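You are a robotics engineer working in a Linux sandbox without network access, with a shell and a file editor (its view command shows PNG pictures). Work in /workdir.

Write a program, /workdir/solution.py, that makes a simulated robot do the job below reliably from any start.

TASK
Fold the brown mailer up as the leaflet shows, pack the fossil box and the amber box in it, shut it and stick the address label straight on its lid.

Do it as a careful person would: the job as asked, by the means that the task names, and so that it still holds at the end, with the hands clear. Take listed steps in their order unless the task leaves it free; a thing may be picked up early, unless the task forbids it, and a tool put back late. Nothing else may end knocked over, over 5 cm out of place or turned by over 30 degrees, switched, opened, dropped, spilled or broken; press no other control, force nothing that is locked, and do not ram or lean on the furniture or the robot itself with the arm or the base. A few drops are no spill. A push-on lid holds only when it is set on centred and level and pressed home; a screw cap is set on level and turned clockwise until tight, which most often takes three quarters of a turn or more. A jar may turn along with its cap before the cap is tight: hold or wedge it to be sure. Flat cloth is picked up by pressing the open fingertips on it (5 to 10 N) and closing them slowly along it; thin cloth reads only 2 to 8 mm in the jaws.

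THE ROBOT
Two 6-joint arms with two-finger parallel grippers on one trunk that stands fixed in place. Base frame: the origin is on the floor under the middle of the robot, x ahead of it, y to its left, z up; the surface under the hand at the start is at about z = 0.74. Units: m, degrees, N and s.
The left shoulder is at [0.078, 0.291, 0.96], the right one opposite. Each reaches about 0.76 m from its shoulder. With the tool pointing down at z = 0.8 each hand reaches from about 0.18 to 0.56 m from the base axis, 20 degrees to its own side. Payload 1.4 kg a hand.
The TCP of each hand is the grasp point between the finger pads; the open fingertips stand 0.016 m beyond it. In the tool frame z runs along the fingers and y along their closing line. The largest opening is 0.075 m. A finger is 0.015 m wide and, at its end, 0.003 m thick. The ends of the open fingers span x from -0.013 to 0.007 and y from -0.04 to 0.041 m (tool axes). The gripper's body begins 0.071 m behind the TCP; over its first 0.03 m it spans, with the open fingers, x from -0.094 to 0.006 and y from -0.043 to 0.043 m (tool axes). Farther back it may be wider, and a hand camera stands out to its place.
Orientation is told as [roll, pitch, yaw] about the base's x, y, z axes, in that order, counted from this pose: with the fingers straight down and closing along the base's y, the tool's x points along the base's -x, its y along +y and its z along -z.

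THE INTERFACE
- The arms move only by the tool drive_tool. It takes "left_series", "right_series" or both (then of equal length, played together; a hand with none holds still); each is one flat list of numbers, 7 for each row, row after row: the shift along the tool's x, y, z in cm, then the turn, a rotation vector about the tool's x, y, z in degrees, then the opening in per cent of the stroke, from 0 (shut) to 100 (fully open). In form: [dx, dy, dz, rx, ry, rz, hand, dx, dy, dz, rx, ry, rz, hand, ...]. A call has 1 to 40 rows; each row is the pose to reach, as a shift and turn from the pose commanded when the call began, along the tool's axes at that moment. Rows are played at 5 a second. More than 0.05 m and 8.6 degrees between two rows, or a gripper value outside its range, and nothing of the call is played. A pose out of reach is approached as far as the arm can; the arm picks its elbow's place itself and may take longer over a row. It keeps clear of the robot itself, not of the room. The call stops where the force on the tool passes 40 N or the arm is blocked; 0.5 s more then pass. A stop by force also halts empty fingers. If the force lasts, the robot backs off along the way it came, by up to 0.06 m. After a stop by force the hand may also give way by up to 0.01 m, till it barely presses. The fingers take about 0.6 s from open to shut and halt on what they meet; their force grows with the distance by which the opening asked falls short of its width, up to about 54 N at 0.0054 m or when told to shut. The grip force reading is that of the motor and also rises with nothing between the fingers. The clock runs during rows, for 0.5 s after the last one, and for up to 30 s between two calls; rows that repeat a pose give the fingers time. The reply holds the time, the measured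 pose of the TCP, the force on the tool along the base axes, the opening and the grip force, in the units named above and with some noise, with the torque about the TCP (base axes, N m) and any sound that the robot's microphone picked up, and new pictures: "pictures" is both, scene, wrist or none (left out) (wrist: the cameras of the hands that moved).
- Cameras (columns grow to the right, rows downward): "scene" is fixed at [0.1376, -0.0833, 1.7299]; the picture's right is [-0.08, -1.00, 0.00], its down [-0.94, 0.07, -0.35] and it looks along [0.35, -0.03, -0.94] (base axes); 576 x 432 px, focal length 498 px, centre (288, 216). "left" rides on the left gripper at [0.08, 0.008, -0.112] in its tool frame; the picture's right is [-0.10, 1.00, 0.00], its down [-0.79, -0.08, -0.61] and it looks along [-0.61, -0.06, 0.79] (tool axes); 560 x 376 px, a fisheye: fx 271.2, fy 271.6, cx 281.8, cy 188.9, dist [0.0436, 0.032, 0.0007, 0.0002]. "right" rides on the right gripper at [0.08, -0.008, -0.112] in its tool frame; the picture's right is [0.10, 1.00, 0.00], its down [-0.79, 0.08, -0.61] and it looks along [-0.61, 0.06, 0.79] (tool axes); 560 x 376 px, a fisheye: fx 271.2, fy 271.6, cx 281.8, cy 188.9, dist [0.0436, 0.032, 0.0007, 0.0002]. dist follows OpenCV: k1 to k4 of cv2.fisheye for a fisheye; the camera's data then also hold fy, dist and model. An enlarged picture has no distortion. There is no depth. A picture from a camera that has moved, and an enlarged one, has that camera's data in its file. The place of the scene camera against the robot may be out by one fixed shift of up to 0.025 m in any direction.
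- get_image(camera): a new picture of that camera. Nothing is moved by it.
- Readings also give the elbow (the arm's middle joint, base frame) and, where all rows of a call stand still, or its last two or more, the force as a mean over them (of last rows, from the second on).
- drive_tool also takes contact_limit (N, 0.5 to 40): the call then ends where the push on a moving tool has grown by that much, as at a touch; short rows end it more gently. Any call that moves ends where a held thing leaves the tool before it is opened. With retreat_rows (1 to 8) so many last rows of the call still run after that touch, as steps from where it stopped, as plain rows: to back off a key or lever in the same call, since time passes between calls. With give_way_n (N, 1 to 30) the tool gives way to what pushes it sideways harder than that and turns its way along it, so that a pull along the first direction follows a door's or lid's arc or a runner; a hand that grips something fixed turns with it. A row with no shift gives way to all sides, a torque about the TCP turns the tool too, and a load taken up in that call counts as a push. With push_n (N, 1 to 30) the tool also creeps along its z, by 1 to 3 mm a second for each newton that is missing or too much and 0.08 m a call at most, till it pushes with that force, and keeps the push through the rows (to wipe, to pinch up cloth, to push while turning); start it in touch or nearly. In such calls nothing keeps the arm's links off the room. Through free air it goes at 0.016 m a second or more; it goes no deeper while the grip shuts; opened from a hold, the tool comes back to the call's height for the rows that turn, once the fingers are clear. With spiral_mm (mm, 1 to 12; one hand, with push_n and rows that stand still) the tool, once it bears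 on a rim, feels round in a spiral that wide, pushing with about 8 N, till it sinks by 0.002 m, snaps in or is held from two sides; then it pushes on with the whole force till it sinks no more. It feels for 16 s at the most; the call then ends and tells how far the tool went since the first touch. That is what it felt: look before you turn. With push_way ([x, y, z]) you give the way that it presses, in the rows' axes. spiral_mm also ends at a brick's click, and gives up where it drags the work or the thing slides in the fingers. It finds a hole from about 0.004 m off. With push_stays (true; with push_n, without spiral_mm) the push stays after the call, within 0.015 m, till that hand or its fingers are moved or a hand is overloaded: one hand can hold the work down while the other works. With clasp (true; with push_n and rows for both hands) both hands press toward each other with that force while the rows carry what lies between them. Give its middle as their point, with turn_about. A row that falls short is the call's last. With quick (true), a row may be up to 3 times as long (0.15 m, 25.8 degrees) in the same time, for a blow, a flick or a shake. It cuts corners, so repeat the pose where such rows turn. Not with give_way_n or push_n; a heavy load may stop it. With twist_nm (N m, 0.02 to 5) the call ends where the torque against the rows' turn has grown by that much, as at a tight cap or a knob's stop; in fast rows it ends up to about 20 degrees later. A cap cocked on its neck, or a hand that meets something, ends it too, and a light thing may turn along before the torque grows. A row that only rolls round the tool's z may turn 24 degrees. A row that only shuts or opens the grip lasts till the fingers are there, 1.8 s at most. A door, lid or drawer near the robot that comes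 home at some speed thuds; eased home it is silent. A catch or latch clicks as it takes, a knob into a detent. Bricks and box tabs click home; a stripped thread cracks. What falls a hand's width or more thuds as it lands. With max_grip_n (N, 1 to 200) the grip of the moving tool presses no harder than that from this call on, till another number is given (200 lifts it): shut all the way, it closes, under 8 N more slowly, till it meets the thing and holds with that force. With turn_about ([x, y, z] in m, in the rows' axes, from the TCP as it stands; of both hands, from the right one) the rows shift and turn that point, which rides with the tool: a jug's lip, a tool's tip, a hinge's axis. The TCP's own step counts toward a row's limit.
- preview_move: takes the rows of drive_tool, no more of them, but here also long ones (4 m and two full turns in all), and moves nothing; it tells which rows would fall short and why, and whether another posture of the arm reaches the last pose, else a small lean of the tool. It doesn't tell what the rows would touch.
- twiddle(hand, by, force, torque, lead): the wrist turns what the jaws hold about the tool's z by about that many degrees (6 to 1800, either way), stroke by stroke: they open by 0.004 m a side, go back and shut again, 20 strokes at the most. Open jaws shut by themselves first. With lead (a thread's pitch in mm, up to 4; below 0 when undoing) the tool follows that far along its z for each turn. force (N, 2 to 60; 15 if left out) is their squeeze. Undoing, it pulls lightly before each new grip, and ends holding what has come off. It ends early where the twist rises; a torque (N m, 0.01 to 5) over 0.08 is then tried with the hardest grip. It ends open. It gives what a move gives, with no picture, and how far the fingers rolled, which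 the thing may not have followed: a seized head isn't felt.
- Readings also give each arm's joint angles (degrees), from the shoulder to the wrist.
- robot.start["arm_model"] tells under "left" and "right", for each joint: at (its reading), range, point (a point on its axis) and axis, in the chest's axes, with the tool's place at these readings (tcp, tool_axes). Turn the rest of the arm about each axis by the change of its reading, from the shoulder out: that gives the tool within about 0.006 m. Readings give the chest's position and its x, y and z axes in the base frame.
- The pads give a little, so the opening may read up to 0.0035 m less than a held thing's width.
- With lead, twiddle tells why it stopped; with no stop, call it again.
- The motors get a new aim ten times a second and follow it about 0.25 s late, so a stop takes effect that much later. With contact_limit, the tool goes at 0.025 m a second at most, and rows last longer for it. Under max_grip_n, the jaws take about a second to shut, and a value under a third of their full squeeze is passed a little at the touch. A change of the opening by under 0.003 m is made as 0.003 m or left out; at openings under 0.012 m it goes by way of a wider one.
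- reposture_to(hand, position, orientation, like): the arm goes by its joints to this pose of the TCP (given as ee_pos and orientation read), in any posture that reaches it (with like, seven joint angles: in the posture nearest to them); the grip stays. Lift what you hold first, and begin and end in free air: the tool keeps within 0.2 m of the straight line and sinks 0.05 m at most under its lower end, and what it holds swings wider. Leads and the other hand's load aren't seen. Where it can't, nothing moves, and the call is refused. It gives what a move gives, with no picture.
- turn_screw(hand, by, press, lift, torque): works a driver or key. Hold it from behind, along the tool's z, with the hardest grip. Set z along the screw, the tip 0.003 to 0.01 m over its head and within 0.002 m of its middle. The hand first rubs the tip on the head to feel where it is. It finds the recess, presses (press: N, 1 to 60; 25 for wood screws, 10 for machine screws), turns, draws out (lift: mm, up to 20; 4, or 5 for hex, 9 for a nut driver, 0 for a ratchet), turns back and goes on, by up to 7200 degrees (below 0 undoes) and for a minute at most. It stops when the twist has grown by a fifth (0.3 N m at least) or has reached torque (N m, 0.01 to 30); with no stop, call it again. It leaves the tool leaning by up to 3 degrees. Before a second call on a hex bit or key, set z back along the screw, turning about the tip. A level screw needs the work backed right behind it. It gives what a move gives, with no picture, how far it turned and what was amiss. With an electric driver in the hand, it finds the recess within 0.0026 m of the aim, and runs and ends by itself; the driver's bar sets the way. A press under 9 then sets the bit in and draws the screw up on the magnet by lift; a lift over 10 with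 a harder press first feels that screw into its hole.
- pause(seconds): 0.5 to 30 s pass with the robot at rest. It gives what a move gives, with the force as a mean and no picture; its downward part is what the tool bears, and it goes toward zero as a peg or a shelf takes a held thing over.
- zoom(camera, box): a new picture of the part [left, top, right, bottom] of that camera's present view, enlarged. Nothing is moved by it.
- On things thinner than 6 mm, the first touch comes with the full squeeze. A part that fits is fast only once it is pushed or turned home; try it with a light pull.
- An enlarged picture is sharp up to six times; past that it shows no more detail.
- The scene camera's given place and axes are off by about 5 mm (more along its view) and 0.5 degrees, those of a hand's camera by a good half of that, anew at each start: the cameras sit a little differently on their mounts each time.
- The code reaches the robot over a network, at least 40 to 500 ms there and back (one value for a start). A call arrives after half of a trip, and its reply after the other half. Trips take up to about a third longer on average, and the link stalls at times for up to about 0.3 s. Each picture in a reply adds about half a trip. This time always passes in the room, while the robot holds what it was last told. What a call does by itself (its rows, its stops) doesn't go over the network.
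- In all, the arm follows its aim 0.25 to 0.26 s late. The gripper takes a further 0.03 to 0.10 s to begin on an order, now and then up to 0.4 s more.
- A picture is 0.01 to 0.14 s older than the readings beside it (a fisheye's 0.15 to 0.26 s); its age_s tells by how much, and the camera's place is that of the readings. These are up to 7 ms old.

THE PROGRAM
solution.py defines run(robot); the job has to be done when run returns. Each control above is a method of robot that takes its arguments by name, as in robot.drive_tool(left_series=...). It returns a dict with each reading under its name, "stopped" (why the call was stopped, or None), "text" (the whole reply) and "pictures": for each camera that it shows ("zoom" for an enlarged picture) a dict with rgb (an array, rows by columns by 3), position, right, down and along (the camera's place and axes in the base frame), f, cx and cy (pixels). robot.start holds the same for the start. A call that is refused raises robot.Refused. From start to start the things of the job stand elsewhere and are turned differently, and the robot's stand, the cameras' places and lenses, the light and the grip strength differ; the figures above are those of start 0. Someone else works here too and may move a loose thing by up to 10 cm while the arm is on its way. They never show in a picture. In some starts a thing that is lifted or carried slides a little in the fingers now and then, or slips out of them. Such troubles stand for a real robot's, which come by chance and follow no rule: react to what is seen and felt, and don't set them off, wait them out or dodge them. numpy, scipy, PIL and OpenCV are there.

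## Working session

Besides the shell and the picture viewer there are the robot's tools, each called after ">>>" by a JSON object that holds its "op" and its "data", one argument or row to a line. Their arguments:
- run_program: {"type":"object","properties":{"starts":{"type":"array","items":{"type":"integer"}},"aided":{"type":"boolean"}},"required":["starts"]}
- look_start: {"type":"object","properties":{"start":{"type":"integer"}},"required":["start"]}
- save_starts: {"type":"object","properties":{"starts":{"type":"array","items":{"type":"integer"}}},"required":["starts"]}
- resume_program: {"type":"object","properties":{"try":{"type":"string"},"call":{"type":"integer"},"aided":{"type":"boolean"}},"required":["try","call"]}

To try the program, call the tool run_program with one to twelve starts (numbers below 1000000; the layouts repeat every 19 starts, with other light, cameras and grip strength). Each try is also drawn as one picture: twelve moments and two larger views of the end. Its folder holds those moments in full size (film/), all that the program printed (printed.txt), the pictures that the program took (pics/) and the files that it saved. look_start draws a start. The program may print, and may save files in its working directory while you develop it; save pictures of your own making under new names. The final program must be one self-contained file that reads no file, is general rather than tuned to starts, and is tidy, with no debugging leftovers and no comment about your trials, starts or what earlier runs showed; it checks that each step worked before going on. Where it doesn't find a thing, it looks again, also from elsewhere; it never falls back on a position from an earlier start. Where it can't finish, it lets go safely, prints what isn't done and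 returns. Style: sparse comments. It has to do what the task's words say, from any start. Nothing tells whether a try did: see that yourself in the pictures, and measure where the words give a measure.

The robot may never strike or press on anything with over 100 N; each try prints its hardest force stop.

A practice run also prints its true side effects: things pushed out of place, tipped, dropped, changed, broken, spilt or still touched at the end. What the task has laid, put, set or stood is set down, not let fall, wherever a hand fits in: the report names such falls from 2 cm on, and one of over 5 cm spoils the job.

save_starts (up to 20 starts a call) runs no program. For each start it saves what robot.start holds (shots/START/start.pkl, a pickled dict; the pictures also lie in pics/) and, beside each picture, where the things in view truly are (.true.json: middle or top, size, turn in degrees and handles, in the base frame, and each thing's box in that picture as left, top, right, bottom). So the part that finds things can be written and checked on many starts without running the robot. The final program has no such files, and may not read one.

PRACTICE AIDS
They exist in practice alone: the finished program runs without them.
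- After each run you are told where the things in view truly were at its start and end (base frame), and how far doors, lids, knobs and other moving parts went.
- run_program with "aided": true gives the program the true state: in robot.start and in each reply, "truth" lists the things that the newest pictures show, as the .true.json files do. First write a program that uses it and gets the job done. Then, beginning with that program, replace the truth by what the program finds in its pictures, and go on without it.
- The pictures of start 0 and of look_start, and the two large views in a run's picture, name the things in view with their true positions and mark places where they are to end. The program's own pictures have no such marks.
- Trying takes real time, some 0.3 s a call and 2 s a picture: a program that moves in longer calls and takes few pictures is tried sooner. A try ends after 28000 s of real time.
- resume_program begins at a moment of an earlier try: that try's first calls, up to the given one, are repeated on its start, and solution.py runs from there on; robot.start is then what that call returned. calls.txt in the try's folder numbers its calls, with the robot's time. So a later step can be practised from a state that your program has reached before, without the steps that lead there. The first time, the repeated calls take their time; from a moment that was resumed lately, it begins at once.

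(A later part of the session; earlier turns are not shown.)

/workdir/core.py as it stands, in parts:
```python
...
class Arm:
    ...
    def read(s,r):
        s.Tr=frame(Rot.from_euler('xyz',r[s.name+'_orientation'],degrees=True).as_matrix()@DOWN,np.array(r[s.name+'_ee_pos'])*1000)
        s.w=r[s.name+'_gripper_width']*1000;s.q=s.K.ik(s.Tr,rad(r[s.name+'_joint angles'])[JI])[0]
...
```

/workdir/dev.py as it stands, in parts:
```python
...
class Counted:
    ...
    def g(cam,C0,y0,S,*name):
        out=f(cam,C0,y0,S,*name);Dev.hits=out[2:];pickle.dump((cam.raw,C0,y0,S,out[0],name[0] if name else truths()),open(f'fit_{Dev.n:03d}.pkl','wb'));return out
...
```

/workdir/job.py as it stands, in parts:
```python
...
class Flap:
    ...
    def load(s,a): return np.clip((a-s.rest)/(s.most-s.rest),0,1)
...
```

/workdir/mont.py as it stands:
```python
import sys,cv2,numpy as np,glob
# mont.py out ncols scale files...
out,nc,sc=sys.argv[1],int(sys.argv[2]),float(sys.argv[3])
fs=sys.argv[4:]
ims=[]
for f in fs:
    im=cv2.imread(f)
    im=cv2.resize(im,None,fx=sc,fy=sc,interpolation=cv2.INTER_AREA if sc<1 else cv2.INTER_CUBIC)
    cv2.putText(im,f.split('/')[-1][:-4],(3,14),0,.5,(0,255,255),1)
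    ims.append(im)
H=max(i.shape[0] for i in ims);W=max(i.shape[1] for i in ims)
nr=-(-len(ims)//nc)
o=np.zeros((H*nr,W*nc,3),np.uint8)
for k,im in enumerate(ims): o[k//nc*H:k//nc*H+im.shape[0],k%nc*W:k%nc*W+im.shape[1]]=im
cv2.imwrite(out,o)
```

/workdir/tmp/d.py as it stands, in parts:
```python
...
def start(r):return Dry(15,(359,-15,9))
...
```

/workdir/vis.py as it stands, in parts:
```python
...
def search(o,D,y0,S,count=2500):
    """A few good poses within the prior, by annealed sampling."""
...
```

>>> {"op": "save_starts", "data": {
  "starts": [220,221,222,223,224,225,226,227,228,229,230,231,232,233,234,235,236,237,238,239]
}}

```text
shots/220: start.pkl, pics/000_scene.true.json, pics/000_right.true.json, pics/000_left.true.json
shots/221: start.pkl, pics/000_scene.true.json, pics/000_right.true.json, pics/000_left.true.json
shots/222: start.pkl, pics/000_scene.true.json, pics/000_right.true.json, pics/000_left.true.json
shots/223: start.pkl, pics/000_scene.true.json, pics/000_right.true.json, pics/000_left.true.json
shots/224: start.pkl, pics/000_scene.true.json, pics/000_right.true.json, pics/000_left.true.json
shots/225: start.pkl, pics/000_scene.true.json, pics/000_right.true.json, pics/000_left.true.json
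shots/226: start.pkl, pics/000_scene.true.json, pics/000_right.true.json, pics/000_left.true.json
shots/227: start.pkl, pics/000_scene.true.json, pics/000_right.true.json, pics/000_left.true.json
shots/228: start.pkl, pics/000_scene.true.json, pics/000_right.true.json, pics/000_left.true.json
shots/229: start.pkl, pics/000_scene.true.json, pics/000_right.true.json, pics/000_left.true.json
shots/230: start.pkl, pics/000_scene.true.json, pics/000_right.true.json, pics/000_left.true.json
shots/231: start.pkl, pics/000_scene.true.json, pics/000_right.true.json, pics/000_left.true.json
shots/232: start.pkl, pics/000_scene.true.json, pics/000_right.true.json, pics/000_left.true.json
shots/233: start.pkl, pics/000_scene.true.json, pics/000_right.true.json, pics/000_left.true.json
shots/234: start.pkl, pics/000_scene.true.json, pics/000_right.true.json, pics/000_left.true.json
shots/235: start.pkl, pics/000_scene.true.json, pics/000_right.true.json, pics/000_left.true.json
shots/236: start.pkl, pics/000_scene.true.json, pics/000_right.true.json, pics/000_left.true.json
shots/237: start.pkl, pics/000_scene.true.json, pics/000_right.true.json, pics/000_left.true.json
shots/238: start.pkl, pics/000_scene.true.json, pics/000_right.true.json, pics/000_left.true.json
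shots/239: start.pkl, pics/000_scene.true.json, pics/000_right.true.json, pics/000_left.true.json
```

```bash
cd /workdir && python3 -c "
import pickle,glob,json,numpy as np
np.set_printoptions(precision=2,suppress=True)
for s in sorted(map(int,__import__('os').listdir('shots'))):
    d=pickle.load(open(f'shots/{s}/start.pkl','rb'));c=d['pictures']['scene'];t=json.load(open(f'shots/{s}/pics/000_scene.true.json'));t=t['things'] if isinstance(t,dict) else t
    n={x['name']:x for x in t};g=lambda k:(np.r_[np.array(n[k]['centre'][:2])*1000,n[k]['yaw']].round().astype(int).tolist() if k in n else None)
    print(s,s%19,(np.array(c['position'])*1000).round().astype(int),round(c['f']),*(g(k) for k in('fossil box','amber box','address label')))
" | sed 's/, / /g;s/  */ /g'
```

```text
0 0 [ 138 -83 1730] 498 [532 252 -103] [438 273 -103] [471 -367 -55]
1 1 [ 152 87 1797] 443 [434 348 109] [525 379 109] [468 -306 -56]
2 2 [ 71 -56 1727] 575 [441 336 -99] [346 351 -99] [432 -240 -81]
3 3 [ 254 87 1797] 436 [474 287 103] [568 308 103] [524 -320 -125]
4 4 [ 64 151 1744] 530 [328 365 96] [423 376 96] [345 -302 -98]
5 5 [ 278 29 1809] 430 [503 306 -79] [409 287 -79] [451 -375 -85]
6 6 [ 96 -11 1779] 444 [307 371 81] [402 355 81] [344 -268 -69]
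7 7 [ 149 205 1778] 460 [417 287 159] [451 376 159] [383 -359 -83]
8 8 [ -81 8 2065] 594 [473 338 25] [513 251 25] [447 -294 -124]
9 9 [ 297 354 1774] 454 [604 326 -169] [586 420 -169] [502 -253 -50]
10 10 [ -44 168 2052] 594 [455 383 -79] [361 365 -79] [397 -241 -89]
11 11 [ 83 -121 1743] 447 [481 287 1] [483 191 1] [415 -375 -83]
12 12 [ 264 157 1779] 451 [562 297 -102] [468 318 -102] [549 -262 -97]
13 13 [ 140 58 1782] 482 [448 352 -109] [357 382 -109] [393 -280 -77]
14 14 [ 217 -5 1722] 440 [437 269 -97] [341 281 -97] [481 -313 -114]
15 15 [ 105 -137 1737] 493 [484 263 -87] [388 258 -87] [444 -408 -64]
16 16 [ 65 3 2066] 594 [410 236 73] [502 208 73] [399 -413 -62]
17 17 [ 131 18 1737] 452 [377 338 96] [473 348 96] [411 -274 -76]
18 18 [ 240 52 1781] 460 [625 304 -72] [534 275 -72] [510 -305 -104]
200 10 [ 268 -771 1793] 594 [455 383 -79] [361 365 -79] [397 -241 -89]
201 11 [ 81 -186 1718] 509 [481 287 1] [483 191 1] [415 -375 -83]
202 12 [ 325 129 1798] 422 [562 297 -102] [468 318 -102] [549 -262 -97]
203 13 [ 27 -39 1776] 562 [448 352 -109] [357 382 -109] [393 -280 -77]
204 14 [ 57 22 2041] 594 [437 269 -97] [341 281 -97] [481 -313 -114]
205 15 [ -10 -192 2065] 594 [484 263 -87] [388 258 -87] [444 -408 -64]
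206 16 [ 104 -85 2080] 594 [410 236 73] [502 208 73] [399 -413 -62]
207 17 [ 150 -135 1724] 500 [377 338 96] [473 348 96] [411 -274 -76]
208 18 [ 157 158 1748] 496 [625 304 -72] [534 275 -72] [510 -305 -104]
209 0 [ 238 -70 1826] 392 [532 252 -103] [438 273 -103] [471 -367 -55]
210 1 [ 35 141 2061] 594 [434 348 109] [525 379 109] [468 -306 -56]
211 2 [ 271 254 1765] 406 [441 336 -99] [346 351 -99] [432 -240 -81]
212 3 [ 2 -220 2049] 594 [474 287 103] [568 308 103] [524 -320 -125]
213 4 [ -35 104 1714] 594 [328 365 96] [423 376 96] [345 -302 -98]
214 5 [ 48 102 2160] 594 [503 306 -79] [409 287 -79] [451 -375 -85]
215 6 [ 126 59 1790] 564 [307 371 81] [402 355 81] [344 -268 -69]
216 7 [ 128 -64 1794] 405 [417 287 159] [451 376 159] [383 -359 -83]
217 8 [ 109 108 1715] 524 [473 338 25] [513 251 25] [447 -294 -124]
218 9 [ 305 711 1606] 488 [604 326 -169] [586 420 -169] [502 -253 -50]
219 10 [ 51 -19 2085] 594 [455 383 -79] [361 365 -79] [397 -241 -89]
220 11 [ 118 -180 1730] 461 [481 287 1] [483 191 1] [415 -375 -83]
221 12 [ 140 -73 2172] 594 [562 297 -102] [468 318 -102] [549 -262 -97]
222 13 [ 114 99 1772] 515 [448 352 -109] [357 382 -109] [393 -280 -77]
223 14 [ 142 -155 1728] 489 [437 269 -97] [341 281 -97] [481 -313 -114]
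224 15 [ 143 -129 1752] 498 [484 263 -87] [388 258 -87] [444 -408 -64]
225 16 [ 189 -318 1708] 383 [410 236 73] [502 208 73] [399 -413 -62]
226 17 [ 179 -1 1746] 489 [377 338 96] [473 348 96] [411 -274 -76]
227 18 [ 304 150 1800] 502 [625 304 -72] [534 275 -72] [510 -305 -104]
228 0 [ 250 -41 1831] 452 [532 252 -103] [438 273 -103] [471 -367 -55]
229 1 [ 245 88 1762] 503 [434 348 109] [525 379 109] [468 -306 -56]
230 2 [ 198 34 1774] 521 [441 336 -99] [346 351 -99] [432 -240 -81]
231 3 [ 244 -132 1743] 446 [474 287 103] [568 308 103] [524 -320 -125]
232 4 [ 188 -120 1763] 378 [328 365 96] [423 376 96] [345 -302 -98]
233 5 [ 286 -131 1812] 385 [503 306 -79] [409 287 -79] [451 -375 -85]
234 6 [ 85 -55 1771] 436 [307 371 81] [402 355 81] [344 -268 -69]
235 7 [ -27 159 1738] 499 [417 287 159] [451 376 159] [383 -359 -83]
236 8 [ 56 -42 1699] 536 [473 338 25] [513 251 25] [447 -294 -124]
237 9 [ 243 150 1804] 509 [604 326 -169] [586 420 -169] [502 -253 -50]
238 10 [ 4 35 2073] 594 [455 383 -79] [361 365 -79] [397 -241 -89]
239 11 [ 74 -233 2076] 594 [481 287 1] [483 191 1] [415 -375 -83]
```

```bash
cd /workdir && python3 -c "
import pickle,glob,json,numpy as np,os
seen={}
for d in sorted(glob.glob('runs/*')):
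    s=int(d.split('start')[-1]);f=d+'/pics/000_scene.json'
    if s>18 and os.path.exists(f):c=json.load(open(f));seen[s]=(np.array(c['position'])*1000).round().astype(int).tolist(),np.round(c['along'],2).tolist(),round(c['f'])
for s in sorted(seen):print(s,*seen[s])
"; python3 mont.py tmp/a.png 3 0.8 shots/200/pics/000_scene.png shots/218/pics/000_scene.png shots/225/pics/000_scene.png runs/090_start22/pics/000_scene.png runs/090_start22/pics/003_scene.png runs/090_start26/pics/003_scene.png
```

```text
20 [243, -42, 1781] [0.2, 0.03, -0.98] 502
21 [-56, -24, 2058] [0.39, 0.04, -0.92] 594
22 [9, -696, 1145] [0.55, 0.77, -0.33] 594
23 [-18, -33, 2090] [0.3, 0.01, -0.95] 594
24 [306, -177, 1810] [0.06, 0.12, -0.99] 327
25 [114, -12, 1784] [0.27, 0.02, -0.96] 550
26 [271, 792, 1349] [0.12, -0.81, -0.58] 498
27 [61, -17, 2070] [0.26, 0.02, -0.97] 594
28 [331, 138, 1821] [0.15, -0.05, -0.99] 539
29 [388, -608, 1461] [-0.03, 0.74, -0.67] 484
30 [126, 22, 1739] [0.28, -0.05, -0.96] 496
31 [303, -146, 1694] [0.21, 0.14, -0.97] 429
32 [192, 62, 1796] [0.2, -0.03, -0.98] 534
33 [234, -127, 1720] [0.12, 0.11, -0.99] 428
34 [135, 0, 2112] [0.19, -0.09, -0.98] 594
35 [248, 88, 1730] [0.15, -0.22, -0.96] 531
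36 [180, 10, 1747] [0.14, -0.01, -0.99] 444
37 [129, 262, 2018] [0.33, -0.19, -0.92] 594
38 [250, -94, 1766] [0.22, 0.03, -0.97] 516
46 [245, 62, 1750] [0.18, 0.0, -0.98] 420
49 [203, -88, 1758] [0.17, 0.04, -0.98] 500
```

View /workdir/tmp/a.png

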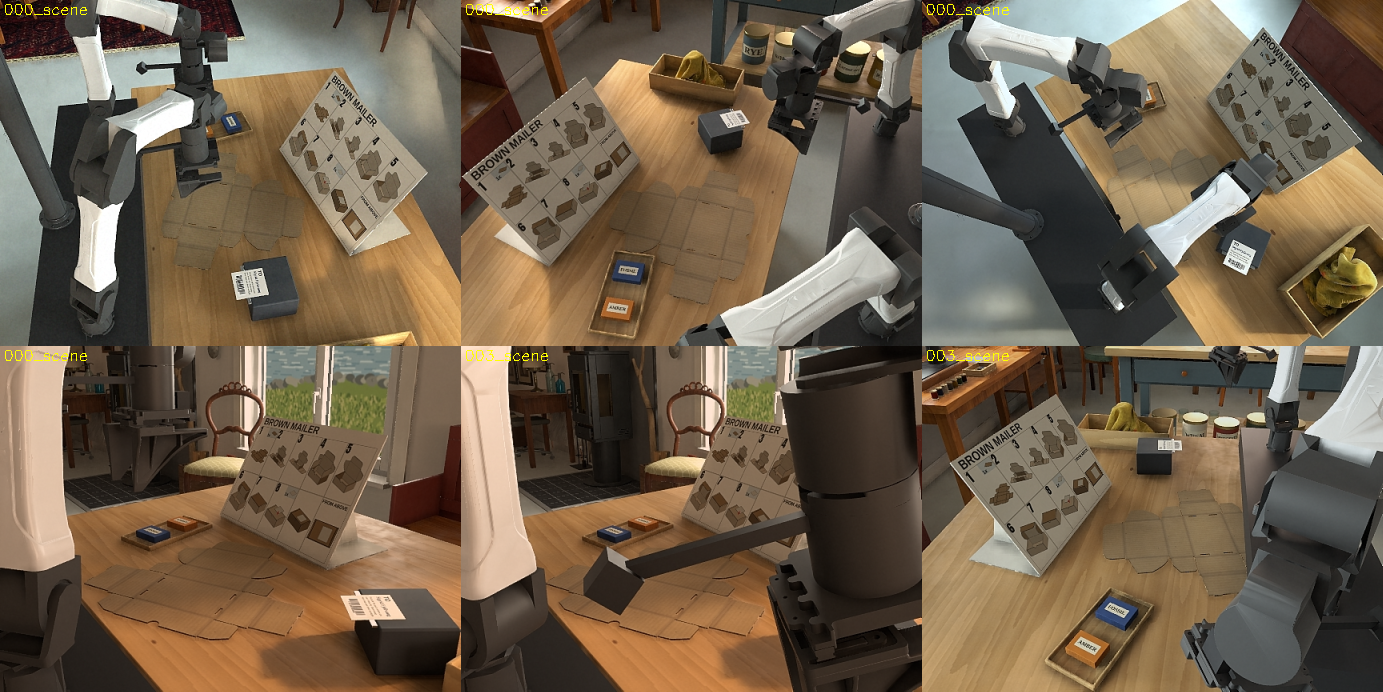

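```bash
cd /workdir && for s in 37 23; do echo == $s; sed -n '/STAGE 9/,$p' runs/090_start$s/log.txt | grep -v "withdraw" | sed 's/  */ /g;s/\. / /g;s/\.\]/]/g' | cut -c1-140 | head -42; done
```

```text
== 37
* STAGE 9 call 443 t 1290.9 label_lid
 L 445 scene 65/0.50 address label [ 562 -310 75] err [51.7 -4.5 89.1] 
* TROUBLE 445 sticking the label on : [ 539 -347 836] is out of reach for the right arm ['<lambda>', 'take_label', 'swing', 'go']
 L 449 scene 183/0.47 [421 80 31] err [-8.8 -7.2 -0.4] 
 L 451 scene 68/0.52 address label [ 496 -309 75] err [-14.5 -4.2 88.8] 
 452 take_label<loud r [-166 -403 120] err [ 0.4 -2.5 2.1] F [ 0.2 0.5 -0.8] w 60.5
 L 453 right 59/0.71 address label [ 495 -311 75] err [-15.4 -6 88.9] tip [1.3 0.7 2.1] 
 454 take_label<loud r [-167 -405 64] err [ 0.7 2 12.7] F [ 0.9 0.4 -3.8] w 60.2
 L 455 right 61/0.68 address label [ 495 -311 75] err [-15.2 -6 89.1] tip [-0.8 -1.2 1.3] 
 456 take_label<loud r [-156 -393 65] err [-3.3 -7.9 12.3] F [ 2.4 2.1 -4.7] w 60.5
 L 457 right 55/0.58 address label [ 495 -311 75] err [-14.9 -6.2 89.1] tip [-0 -0.5 1 ] 
 458 take_label<loud r [-149 -388 83] err [ 2.6 2.1 -0.1] F [-0.8 -0.6 0.5] w 0.0
 459 take_label<loud r [-146 -384 178] err [ 1 3.6 -7.2] F [-1 -1.4 2.4] w 0.0
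 460 press_down<hold_lid l [ 32 68 101] err [1.3 0.1 1.5] F [-0.2 -0.7 -0.8] w 0.0
 L 461 left 112/0.39 [420 80 31] err [-10.4 -7.4 -0.5] tip [ 1.9 0 -0.8] wingL=92(89)
 462 press_down<hold_lid l [32 68 78] err [0.9 0.4 1.4] F [-0.1 -0.9 -0.9] w 0.0
 463 press_down<hold_lid l [32 68 63] err [ 1.3 -0.3 0.9] F [-0.2 -0.3 -0.4] w 0.0
 464 bear<press_down l [32 68 61] err [2.2 0.1 0.7] F [ -0.3 -0.4 -12.4] w 0.0
 465 lay_label<loud r [ -0 -20 166] err [ -2.4 12.7 -13.7] F [-6.3 -3.9 6.3] w 0.0
 L 466 right 107/0.43 [420 80 30] err [-10.1 -6.6 -0.6] tip [-2.8 -1.5 -0.3] wingL=92(89)
 467 lay_label<loud r [ -0 -20 118] err [-2.2 12.7 8.7] F [ 3.6 -0.8 -3.3] w 0.0
 L 468 right 184/0.56 [419 79 30] err [-10.9 -7.5 -0.6] tip [ 0.3 3.3 -1 ] wingL=92(89)
 469 lay_label<loud r [-17 -20 69] err [-0.9 2 -0.9] F [-0.3 -0.5 0.5] w 0.0
 470 lay_label<loud r [-17 -20 69] err [ 0.8 2.3 -0.6] F [-1.4 -0.8 1.4] w 12.3
 471 lay_label<loud r [-57 -20 94] err [-21.4 -2.2 -28.4] F [-7.5 -2.3 9.7] w 15.1
 L 475 scene 217/0.56 [421 79 31] err [-9.2 -7.1 -0.4] 
 L 476 scene FAILED 7/0.05 address label [434 63 31] err [-76.5 368.2 44.6] 
* 476 sticking the label on NOT OK [421 79 31] 
* END 476 Unfinished('sticking the label on') [('rest', 1012), ('label_lid', 930), ('attempt', 1004), ('attempt', 593)]
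* truth 
== 23
* STAGE 9 call 518 t 1369.9 label_lid
 L 520 scene 131/0.94 address label [ 326 -305 -9] err [-19 -2.6 -1.4] 
 521 take_label<loud r [-255 -212 116] err [-1.2 1.4 -2.2] F [-0.7 -0.2 2.2] w 60.2
 L 522 right 88/0.98 address label [ 325 -306 -9] err [-19.9 -4.5 -1.4] tip [1 0.5 0.2] 
 523 take_label<loud r [-257 -213 60] err [1.2 1.1 1.1] F [ 0.1 -0.3 -1.1] w 60.2
 L 524 right 94/0.87 address label [ 325 -307 -9] err [-20.3 -4.9 -1.4] tip [ 0.1 0.4 -0.1] 
 525 take_label<loud r [-245 -223 61] err [ 0.2 0.2 -1.6] F [-1 -0 2.7] w 60.2
 L 526 right 93/0.81 address label [ 325 -307 -9] err [-20 -4.6 -1.4] tip [0.8 0.2 0.4] 
 527 take_label<loud r [-230 -234 86] err [ 3.2 -3.8 4.8] F [ 1.6 0.1 -4.2] w 0.0
 528 take_label<loud r [-226 -238 181] err [ 0.5 -0.9 4.6] F [ 1.5 -0.2 -3.5] w 0.0
 529 press_down<hold_lid l [ 32 68 101] err [-0.2 -0.3 -0.9] F [0 0.6 0.7] w 0.0
 L 530 left 181/0.53 [396 13 29] err - tip [ 1.6 -2.3 0.8] 
 531 press_down<hold_lid l [32 68 78] err [-1.6 0.2 -0.7] F [0.2 0.3 0.3] w 0.0
 532 press_down<hold_lid l [32 68 63] err [-1.6 0.1 -0.3] F [0.3 0.2 0.2] w 0.0
 533 bear<press_down l [32 68 61] err [-1.8 0.6 1 ] F [ 0.3 -1 -13.1] w 0.0
 534 lay_label<loud r [ -0 -20 166] err [-2.4 -0.9 0.4] F [ 2.1 0.6 -1.6] w 0.0
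 L 535 right 120/0.50 [398 13 29] err - tip [-1.6 2.2 1.7] 
 536 lay_label<loud r [ -0 -20 118] err [-0.2 0.5 0.2] F [ 0.2 -0 -0.2] w 0.0
 L 537 right 128/0.47 [397 14 29] err - tip [-0.2 -3.8 0.5] 
 538 lay_label<loud r [-17 -20 69] err [-0.1 -0.2 0.6] F [ 0.7 0.2 -0.7] w 0.0
 539 lay_label<loud r [-17 -20 69] err [ 3.4 -0.2 3.1] F [-0.4 0 -0 ] w 12.9
 540 lay_label<loud r [-57 -20 94] err [-17.9 0.1 -14.8] F [-0.9 -0.2 0.7] w 12.9
 L 544 scene 186/0.51 [397 12 29] err [-10.8 -8 -1.2] 
 L 545 scene 52/0.39 address label [360 47 29] err [ -1.9 349.9 34.6] 
* 545 sticking the label on NOT OK [398 11 29] 
 L 547 scene 132/0.96 address label [ 342 -306 -8] err [-19.6 -2.9 -1.8] 
 548 take_label<loud r [-240 -223 117] err [ 0.9 -1.1 0.1] F [-0.4 0.2 0.6] w 59.9
 L 549 right 81/0.94 address label [ 342 -308 -8] err [-19.6 -5.2 -1.7] tip [1.6 0.3 0.8] 
 550 take_label<loud r [-240 -225 61] err [-0.8 -0.2 -1.2] F [-0.7 0.3 1.8] w 59.9
 L 551 right 95/0.91 address label [ 342 -308 -8] err [-19.8 -5.4 -1.7] tip [ 0.2 0.4 -0.1] 
 552 take_label<loud r [-228 -235 62] err [-0.8 0.5 -0.4] F [ 0.1 -0 0.1] w 60.2
 L 553 right 97/0.89 address label [ 342 -308 -8] err [-20 -5.3 -1.7] tip [ 0.6 -0.1 0.3] 
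 554 take_label<loud r [-216 -243 85] err [-2.1 3.6 5 ] F [ 7.6 -2.4 -12.3] w 0.3
 555 take_label<loud r [-212 -246 180] err [ 1 -1.9 2.7] F [ 0.8 0 -1.5] w 0.3
 556 press_down<hold_lid l [ 32 68 101] err [ 0 -0.5 -0.5] F [0 0.6 0.5] w 0.0
 L 557 left 183/0.53 [396 12 29] err - tip [ 0.9 -1.7 0.6] 
 558 press_down<hold_lid l [32 68 78] err [-0.2 -0.7 -0.7] F [0.1 1 0.9] w 0.0
 559 press_down<hold_lid l [32 68 63] err [-0.8 -0.5 -0.5] F [0.2 0.7 0.6] w 0.0
 560 bear<press_down l [32 68 61] err [-1.2 -0.2 0.8] F [ 0.2 -0.2 -12.4] w 0.0
 561 lay_label<loud r [ -0 -20 166] err [1.9 1.4 4.5] F [ 0.7 0 -1.1] w 0.3
 L 562 right 127/0.53 [397 12 29] err - tip [-1.2 1.8 0.9] 
 563 lay_label<loud r [ -0 -20 118] err [-0.7 1.3 0.9] F [ 0.9 0 -0.8] w 0.3
```

```bash
cd /workdir && for d in runs/08[5-9]* runs/090*; do if grep -q "take_label" $d/log.txt; then echo "== $d"; grep -E "take_label|address label" $d/log.txt | sed -n '/take_label/,$p' | sed 's/  */ /g;s/\. / /g;s/\.\]/]/g;s/take_label<loud r//;s/address label//' | sed -n '4p;7,8p' | cut -c1-110; fi; done; python3 -c "
import pickle,cv2,numpy as np
ims=[]
for n in(524,526,535,551,553,562):
    raw=pickle.load(open(f'runs/090_start23/fit_{n}.pkl','rb'))[0];ims.append(raw['rgb'][:260,80:500,::-1])
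cv2.imwrite('tmp/a.png',np.vstack([np.hstack(ims[:3]),np.hstack(ims[3:])]))"
```

```text
== runs/085_start14
 L 459 right 37/0.45  [ 485 -306 -23] err [4.3 7 0.9] tip [ 0.2 -0.4 0.4] 
 462  [-136 -329 80] err [ 1.7 -2.5 4.4] F [-0.1 0.4 -0.4] w 0.3
 463  [-133 -333 176] err [0 0.7 1.8] F [ 2.2 -1.7 -1.7] w 0.3
== runs/086_start16
 L 454 right 71/0.82  [ 402 -416 28] err [ 2.9 -2.9 -0.4] tip [0.6 0 0.8] 
 457  [-243 -367 82] err [ 0.7 2.6 -0.1] F [-0.4 -0.4 0.2] w 0.0
 458  [-238 -367 177] err [ 0.6 1.8 -0.5] F [-0.5 -0.3 0.3] w 0.0
== runs/090_start23
 L 524 right 94/0.87  [ 325 -307 -9] err [-20.3 -4.9 -1.4] tip [ 0.1 0.4 -0.1] 
 527  [-230 -234 86] err [ 3.2 -3.8 4.8] F [ 1.6 0.1 -4.2] w 0.0
 528  [-226 -238 181] err [ 0.5 -0.9 4.6] F [ 1.5 -0.2 -3.5] w 0.0
== runs/090_start32
 L 446 right 49/0.55  [ 404 -269 15] err [11.1 10.9 1.9] tip [-0.4 0.5 -0.5] 
 449  [-206 -284 82] err [ 1.6 -0.2 0.4] F [-2.6 0.1 1.8] w 0.2
 450  [-202 -285 177] err [ 1 -0.3 3.4] F [ 1.9 -0.3 -1.7] w 0.2
== runs/090_start33
 L 431 right 49/0.59  [ 483 -307 -23] err [1.5 6 0.8] tip [ 0.1 0.1 -0.5] 
 434  [-118 -317 80] err [0.5 0.1 1.3] F [ 0.6 -0.5 -0.6] w 0.0
 435  [-115 -321 176] err [-0.6 0.7 0.8] F [ 2.4 -1.8 -1.6] w 0.0
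== runs/090_start34
 L 439 right 62/0.76  [ 427 -411 25] err [-16.8 -3.1 -1.2] tip [-0.1 -1 0.6] 
 442  [-214 -382 80] err [-0.4 1.3 -1.3] F [-0 -0.2 0.3] w 0.2
 443  [-209 -382 176] err [ 0.3 2.6 -0.6] F [-0.2 -0.5 0.1] w 0.2
== runs/090_start37
 L 453 right 59/0.71  [ 495 -311 75] err [-15.4 -6 88.9] tip [1.3 0.7 2.1] 
 456  [-156 -393 65] err [-3.3 -7.9 12.3] F [ 2.4 2.1 -4.7] w 60.5
 L 457 right 55/0.58  [ 495 -311 75] err [-14.9 -6.2 89.1] tip [-0 -0.5 1 ] 
== runs/090_start49
 L 468 right 42/0.47  [ 412 -375 6] err [-3.5 -0.5 -1 ] tip [ 0.2 -0.1 0.2] 
 471  [-200 -336 82] err [-0.5 -0.6 -0.4] F [0.1 0.1 0.1] w 0.2
 472  [-195 -338 177] err [-0.2 -0.9 2.6] F [ 2 -0.6 -1.7] w 0.2
```

View /workdir/tmp/a.png

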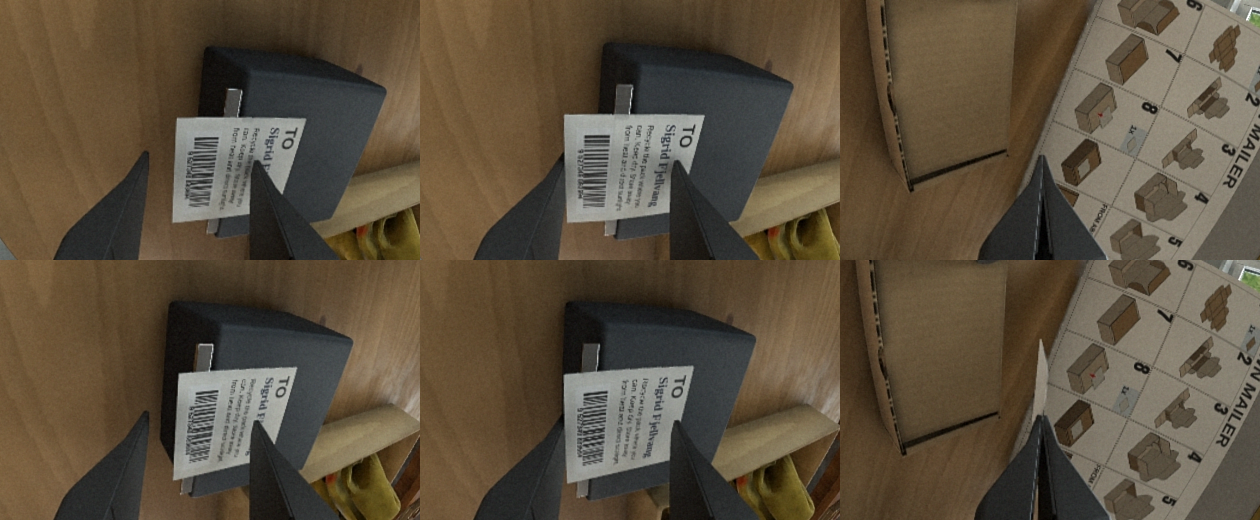

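```bash
cd /workdir && sed -n '/STAGE 4/,$p' runs/090_start31/log.txt | grep -E "^\*|lock_side|turn_down|TEXT|nudge|^ L.*scene" | sed 's/  */ /g;s/\. / /g;s/\.\]/]/g;s/<close_side//' | cut -c1-165 | head -62
```

```text
* STAGE 4 call 185 t 491.6 first_side
* 185 moving the mailer ok [425 -1 8] back=79(76) lid=-4(0) earBL=-8 earBR=-8(-11)
 L 196 scene 251/0.80 [426 -1 8] err [10.2 -3.6 0.1] back=68(66) lid=-3(0) earBL=80(80) earBR=-9(-11)
* 196 folding in the left back ear ok [426 -1 8] back=68(66) lid=-3(0) earBL=80(80) earBR=-9(-11)
 197 nudge_back<loud l [134 106 104] err [ 0.2 -2.4 0.6] F [-0.3 0.7 0.3] w 0.0
 198 nudge_back<loud l [ 57 106 104] err [-0 -0.7 0.4] F [-1 0.2 -0 ] w 0.0
 199 nudge_back<loud l [ 90 106 104] err [ 0.2 -1.8 0.6] F [-0.2 0.5 0.2] w 0.0
 200 nudge_back<loud l [ 0 200 120] err [ 2 -0.8 1.8] F [-0.2 0.1 -0.3] w 0.0
 L 202 scene 212/0.78 [426 -1 8] err [10.2 -4.6 0.1] back=90(87) earBL=80(80) earBR=-9(-11)
* 202 standing the back wall up ok [426 -1 8] back=90(87) earBL=80(80) earBR=-9(-11)
 L 213 scene 221/0.82 [426 -0 8] err [10 -4.2 0.1] back=90(87) earFL=79(75) earBL=79(79) earBR=-9(-11)
* 213 folding in the left front ear ok [426 -0 8] back=90(87) earFL=79(75) earBL=79(79) earBR=-9(-11)
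 L 223 scene 228/0.86 [426 1 8] err [10.3 -3 0.1] back=90(87) earFL=78(75) earBL=79(79) topL=3(5) earBR=-10(-11)
 L 233 scene 218/0.82 [426 1 8] err [10.4 -2.9 0 ] back=90(87) earFL=77(75) earBL=78(79) topL=22(21) earBR=-10(-11)
 L 247 scene 244/0.79 [426 2 8] err [10.4 -3.4 0 ] back=87(83) lid=-3 earFL=77 earBL=78 outerL=45(46) topL=21(19) earBR=-10(-11)
 251 turn_down l [-5 74 17] err [-5.1 -1.4 -6.5] F [-0.2 -2.2 3 ] w 27.7
 252 lock_side<lock_side l [-5 82 18] err [-1.8 -2.5 -2.4] F [-0.1 0.6 1.3] w 9.0
 253 lock_side<lock_side l [-5 82 18] err [-2.4 -2 -3.3] F [-0.2 0.7 1.9] w 9.0
 254 lock_side<lock_side l [-5 82 12] err [ 0.7 -2.9 -3 ] F [ 8 0.9 -24.3] w 9.0 R 27 19
 255 lock_side<lock_side l [-5 82 12] err [ 0.8 -2.8 -3.1] F [ 7.9 0.9 -24.2] w 9.0 R 27 18
 256 lock_side<lock_side l [-5 82 12] err [ 0.8 -2.8 -3.1] F [ 7.9 0.9 -24.2] w 9.0 R 28 19
 257 lock_side<lock_side l [-5 82 12] err [ 0.9 -2.8 -3.1] F [ 7.9 0.9 -24.2] w 9.0 R 27 18
 258 lock_side<lock_side l [-5 82 7] err [ 1.3 -0.9 1.7] F [ 4.1 -0.1 -20.7] w 8.3
 259 lock_side<lock_side l [-5 82 12] err [ 1.5 -5.9 1.1] F [-0.2 0.8 0.5] w 26.3
 260 lock_side<lock_side l [-5 82 24] err [ 3 -7.6 2.6] F [-0.3 1 0.2] w 26.3
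 261 lock_side<lock_side l [-5 82 24] err [ 2.6 -1.3 3.2] F [ 0.1 -0.1 -1.2] w 9.0
 262 lock_side<lock_side l [-5 82 24] err [ 3.2 -2 2.8] F [-0.1 0 -0.7] w 8.6
 263 lock_side<lock_side l [-5 82 12] err [ 9 -2.7 -2.6] F [ 5.8 1 -22.3] w 9.0
 264 lock_side<lock_side l [-5 82 12] err [ 9 -2.7 -2.5] F [ 5.8 1 -22.3] w 9.0
 265 lock_side<lock_side l [-5 82 12] err [ 9.1 -2.6 -2.6] F [ 5.7 1 -22.2] w 9.0
 266 lock_side<lock_side l [-5 82 12] err [ 9.1 -2.6 -2.6] F [ 5.7 1 -22.2] w 9.0
 267 lock_side<lock_side l [-5 82 7] err [ 9.1 -0.9 2 ] F [ 2.1 0.1 -18.7] w 8.3
 268 lock_side<lock_side l [-5 82 12] err [ 5.4 -6.2 4.1] F [-0.5 0.6 -0.4] w 26.6
 269 lock_side<lock_side l [-5 82 24] err [ 4 -6.7 3.7] F [-0.2 0.7 -0.4] w 26.6
 270 lock_side<lock_side l [-30 82 84] err [ 3.8 -2.6 2.8] F [-0.4 0.1 -0.5] w 26.6
* 271 rolling the left side wall NOT OK [426 2 8] back=87(83) lid=-3 earFL=77 earBL=78 outerL=40(46) topL=55(19) innerL=45(1) earBR=-10(-11)
 TEXT ['stopped in row 10 (left hand): the held thing left the tool; the commanded pose is now the measured one']
 280 turn_down l [-5 74 17] err [-8.1 -2.1 -6.3] F [ 0.6 -2.1 2.3] w 28.1
 281 lock_side<lock_side l [-5 82 18] err [-4.8 -3.1 -2.9] F [0.5 0.8 1.1] w 8.6
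 282 lock_side<lock_side l [-5 82 18] err [-5.9 -2.7 -3.4] F [0.6 0.8 1.2] w 8.6
 283 lock_side<lock_side l [-5 82 12] err [-3.1 -3.6 -3.1] F [ 8.9 1 -25.2] w 9.0 R 27 20
 284 lock_side<lock_side l [-5 82 12] err [-3 -3.6 -3.2] F [ 8.9 1 -25.1] w 9.0 R 27 20
 285 lock_side<lock_side l [-5 82 12] err [-2.9 -3.6 -3.2] F [ 8.8 1 -25 ] w 9.0 R 28 19
 286 lock_side<lock_side l [-5 82 12] err [-2.9 -3.6 -3.2] F [ 8.8 1 -25.1] w 9.0 R 28 19
 287 lock_side<lock_side l [-5 82 7] err [-2.3 -1.6 1.8] F [ 5 -0 -21.6] w 8.6
 288 lock_side<lock_side l [-5 82 12] err [ 0.7 -5.9 1.4] F [0.1 0.8 0.1] w 25.9
 289 lock_side<lock_side l [-5 82 24] err [ 3.1 -8 2.8] F [-0.2 1 0.1] w 25.9
 290 lock_side<lock_side l [-5 82 24] err [ 2 -1.9 2.8] F [ 0.1 0 -1 ] w 8.6
 291 lock_side<lock_side l [-5 82 24] err [ 2.2 -2.6 2.6] F [ 0.1 0.1 -0.8] w 8.6
 292 lock_side<lock_side l [-5 82 12] err [ 8.6 -3.4 -2.3] F [ 5.9 1.1 -22.4] w 9.0
 293 lock_side<lock_side l [-5 82 12] err [ 8.7 -3.4 -2.3] F [ 5.9 1.1 -22.4] w 9.0
 294 lock_side<lock_side l [-5 82 12] err [ 8.8 -3.4 -2.3] F [ 5.8 1.1 -22.4] w 9.0
 295 lock_side<lock_side l [-5 82 12] err [ 8.8 -3.3 -2.3] F [ 5.8 1.1 -22.4] w 9.0
 296 lock_side<lock_side l [-5 82 7] err [ 8.6 -1.7 2.4] F [ 2.3 0.1 -19 ] w 8.3
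 297 lock_side<lock_side l [-5 82 12] err [ 5.6 -7.5 4.6] F [-0.4 0.7 -0.5] w 26.6
 298 lock_side<lock_side l [-5 82 24] err [ 4.9 -7.1 2.5] F [-0.8 0.9 0.6] w 26.6
 299 lock_side<lock_side l [-30 82 84] err [ 3.4 -2.1 2.8] F [-0.3 0.1 -0.6] w 26.6
* 300 rolling the left side wall NOT OK [426 2 8] back=87 lid=-3 earFL=77(86) earBL=78 outerL=40(51) topL=55(39) innerL=45(70) earFR=3(0) earBR=-10(-11)
 TEXT ['stopped in row 10 (left hand): the held thing left the tool; the commanded pose is now the measured one']
 309 turn_down l [-5 74 17] err [-7.3 -2.2 -4.8] F [ 0.7 -2.2 1.6] w 28.1
 310 lock_side<lock_side l [-5 82 18] err [-3.5 -3.3 -3 ] F [0.2 0.8 1.4] w 8.6
 311 lock_side<lock_side l [-5 82 18] err [-4.4 -3 -3.6] F [0.1 0.9 1.7] w 8.6
```

```bash
cd /workdir && python3 - <<'E'
import glob,re
for d in sorted(glob.glob('runs/090*')):
    L=open(d+'/log.txt').read().split('\n');out=[];cur=None
    for i,l in enumerate(L):
        if 'turn_down<' in l:
            prev=[x for x in L[:i] if x.startswith(' L')][-1];cur=[' '.join(re.findall(r'(?:back|ear[FB][LR])=[-\d()]+',prev))];out.append(cur)
        elif cur is not None and 'click' in l:cur.append('CLICK'*l.count('click'))
        elif cur is not None and 'lock_side' in l and len(cur)<8:
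            v=[float(x) for x in re.findall(r'-?\d+\.?\d*',l.split('lock_side<')[-1].split(' ',2)[2])];cur.append(f'{v[2]+v[5]:.0f}/{v[9]}')
    for c in out[:3]:print(d[-2:],*c[1:],'|',c[0][:70])
E
```

```text
22 18/9.0 18/9.0 CLICKCLICK 8/9.0 9/8.3 11/26.9 84/26.9 | back=89(87) earFL=87 earBL=88 earBR=-9(-11)
22 21/9.0 21/9.0 CLICKCLICK 9/9.0 8/8.3 12/26.6 85/26.6 | earFR=84 earBR=92
23 22/8.7 22/9.0 CLICKCLICK 6/9.0 6/8.4 10/26.0 82/26.0 | back=88(86) earBL=-8(-9) earFR=84 earBR=87
23 20/9.0 20/9.0 CLICKCLICK 7/9.0 7/8.4 13/26.6 85/26.6 | earFL=87 earBL=88
26 24/9.2 23/8.8 CLICKCLICK 8/9.0 8/8.4 13/26.2 85/26.2 | back=87(86) earBL=-7(-9) earFR=81 earBR=83
26 21/8.8 21/8.8 CLICKCLICK 10/9.0 9/8.4 16/26.5 85/26.5 | earFL=82 earBL=86
31 16/9.0 15/9.0 9/9.0 9/9.0 9/9.0 9/9.0 9/8.3 | back=87(83) earFL=77 earBL=78 earBR=-10(-11)
31 15/8.6 15/8.6 9/9.0 9/9.0 9/9.0 9/9.0 9/8.6 | back=87 earFL=77(86) earBL=78 earFR=3(0) earBR=-10(-11)
31 15/8.6 14/8.6 9/9.0 9/9.0 9/9.0 9/9.0 8/8.6 | back=86 earFL=77(85) earBL=78 earFR=3(0) earBR=-10(-11)
32 19/9.0 18/8.9 CLICKCLICK 6/9.1 6/8.4 11/26.1 84/26.1 | back=89(86) earFL=88 earBL=89 earBR=-9(-10)
32 10/8.9 10/8.9 CLICKCLICK 10/9.0 10/8.4 11/26.5 84/26.5 | earFR=81 earBR=90
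33 13/10.4 19/24.8 82/24.8 | back=88(84) earFL=86 earBL=81 earBR=-10(-10)
33 11/9.2 11/8.8 CLICKCLICK 8/8.8 8/8.4 10/26.0 84/26.0 | back=88(84) earFL=86(86) earBL=81 earBR=-9(-10)
33 18/8.8 17/8.8 CLICKCLICK 10/8.8 10/8.4 10/26.0 83/26.0 | earFR=82 earBR=85
34 18/9.0 18/8.8 CLICKCLICK 9/9.0 8/8.4 11/25.5 84/25.5 | back=89(87) earFL=85 earBL=87 earBR=-10(-10)
34 18/10.3 19/25.1 81/24.9 | earFR=87 earBR=92
34 12/8.8 12/8.8 CLICKCLICK 7/9.0 7/8.6 12/26.2 83/26.2 | earFR=87 earBR=92
35 21/9.0 20/9.0 CLICKCLICK 10/9.0 10/8.4 11/26.4 82/26.4 | back=89(87) earFL=85 earBL=86 earBR=-12(-12)
35 24/9.0 24/8.8 CLICKCLICK 12/9.0 11/8.4 12/26.8 84/26.8 | earFR=84 earBR=94
37 22/9.0 22/9.0 CLICKCLICK 10/9.2 10/8.4 13/26.9 84/26.9 | back=89(86) earFL=83 earBL=88 earBR=-9(-9)
37 21/9.0 21/9.0 CLICKCLICK 11/9.2 11/8.4 12/26.9 84/26.9 | earFR=82 earBR=101
38 22/9.2 22/8.8 CLICKCLICK 8/9.0 8/8.5 13/26.8 86/26.8 | back=89(86) earFL=81 earBL=90 earBR=-10(-9)
38 14/8.8 15/8.8 CLICKCLICK 9/9.0 9/8.5 12/26.8 84/26.8 | earFR=83 earBR=91
46 13/8.6 13/9.0 8/9.0 8/9.0 8/9.0 8/9.0 7/8.6 CLICKCLICK | back=87(82) earFL=84 earBL=79 earBR=-11(-10)
46 16/9.0 16/9.0 CLICKCLICK 8/9.0 8/8.6 11/26.3 84/26.3 | earFR=84 earBR=80
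49 13/9.0 13/8.8 9/9.0 9/9.0 9/9.0 9/9.0 9/8.3 CLICKCLICK | back=86(83) earFL=83 earBL=83 earBR=-9(-10)
49 17/8.8 17/8.8 CLICKCLICK 8/9.0 8/8.3 12/26.9 84/26.9 | earFR=85 earBR=89
```

```bash
cd /workdir && python3 - <<'E'
import glob,re
for d in sorted(glob.glob('runs/090*')):
    t=open(d+'/log.txt').read();t=t[t.index('STAGE 4'):];t=t[:t.index('front ear')];L=t.split('\n');o=[]
    o+=re.findall(r'back=[-\d()]+',L[1])
    m=[l for l in L if 'turn_ear' in l or 'insist' in l]
    for l in m[2:4]:o.append(re.sub(r'\s+',' ',re.search(r'err.*F \[.*?\]',l)[0]))
    for l in L:
        if l.startswith('*') and ('ear' in l.split('[')[0] or 'standing' in l):o+=['|']+re.findall(r'(?:back|earB[LR])=\d[\d()]+',l)
    print(d[-2:],m[0].split()[2],*o)
E
for s in 31 34; do sed -n '/STAGE 2/,/STAGE 3/p' runs/090_start$s/log.txt | grep -E "^ L.*scene" | grep -oE "back=[0-9()]+" | tr '\n' ' '; echo; done
```

```text
22 l err [ 4.9 -2.1 6.3] F [ 2.2 -1.4 -1.6] err [ 5.5 -3.1 5.7] F [ 0.8 -0.4 0. ] | back=67(66) earBL=90(90) | back=89(87) earBL=89(90)
23 r back=81(78) err [6. 2.4 6. ] F [0.6 0.3 0. ] err [ 0.6 0.2 -2.5] F [-1.4 -1.3 1.8] | back=68(65) earBR=87(85) | back=89(86) earBR=88(85)
26 r err [6.4 3.8 7.4] F [ 1. 0.6 -0.5] err [3.9 0.7 1.9] F [-0.6 -0.5 0.6] | back=66(65) earBR=82(85) | back=88(86) earBR=82(85)
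31 l back=79(76) err [10.5 -6.5 12.5] F [-0.2 0.4 0. ] err [-3.8 3.3 -7.2] F [-1.1 1.3 2. ] | back=68(66) earBL=80(80) | back=90(87) earBL=80(80)
32 l back=82(79) err [ 8.6 -2.6 9.4] F [ 1. -0.7 -0.9] err [ 6.5 -2.5 5.9] F [-0.8 0.4 0.2] | back=68(65) earBL=89(88) | back=90(87) earBL=89(88)
33 l back=82(79) err [ 6.1 -1.8 4.8] F [ 0.1 -0.1 0.7] err [-0.8 1.8 -4.2] F [-1.6 1.1 1.8] | back=68(65) earBL=83(82) | back=90(87) earBL=83(82)
34 l err [ 6.8 -2.1 7.2] F [ 1.2 -1.1 -0.9] err [ 2.9 -3.5 3.8] F [0. 0.2 0.3] | back=67(65) earBL=88(87) | back=89(87) earBL=88(87)
35 l back=82(80) err [ 7.1 -0.3 7.8] F [ 2.1 -1.9 -1.9] err [ 6.6 -3.9 8.5] F [ 1.1 -1.2 -0.7] | back=67(66) earBL=86(88) | back=90(88) earBL=85(88)
37 l back=83(80) err [ 8.7 -5.2 10.5] F [ 0.8 -0.3 -0.7] err [ 6.2 -3.6 5.4] F [-1.5 1.5 1.2] | back=68(65) earBL=88(89) | back=90(86) earBL=88(89)
38 l err [10. -4.1 11.7] F [ 0.8 -0.6 -0.9] err [ 6.5 -4.1 8.3] F [-0.2 0. -0.8] | back=68(65) earBL=90(89) | back=90(86) earBL=90(89)
46 l back=82(80) err [ 8. -5.2 9.2] F [0.3 0.1 0. ] err [-1.9 2.8 -6.3] F [-1.9 1.9 3. ] | back=68(66) earBL=79(78) | back=89(87) earBL=79(78)
49 l err [ 9.3 -2. 6.9] F [-1.1 0.6 1.4] err [-1.4 1.8 -5.3] F [-1.9 1.3 2.2] | back=66(65) earBL=83(80) | back=89(87) earBL=84(80)
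back=22 back=82(80) back=140(139) back=144(144) back=87 
back=82(80) back=140(139) back=144(143) back=87 
```

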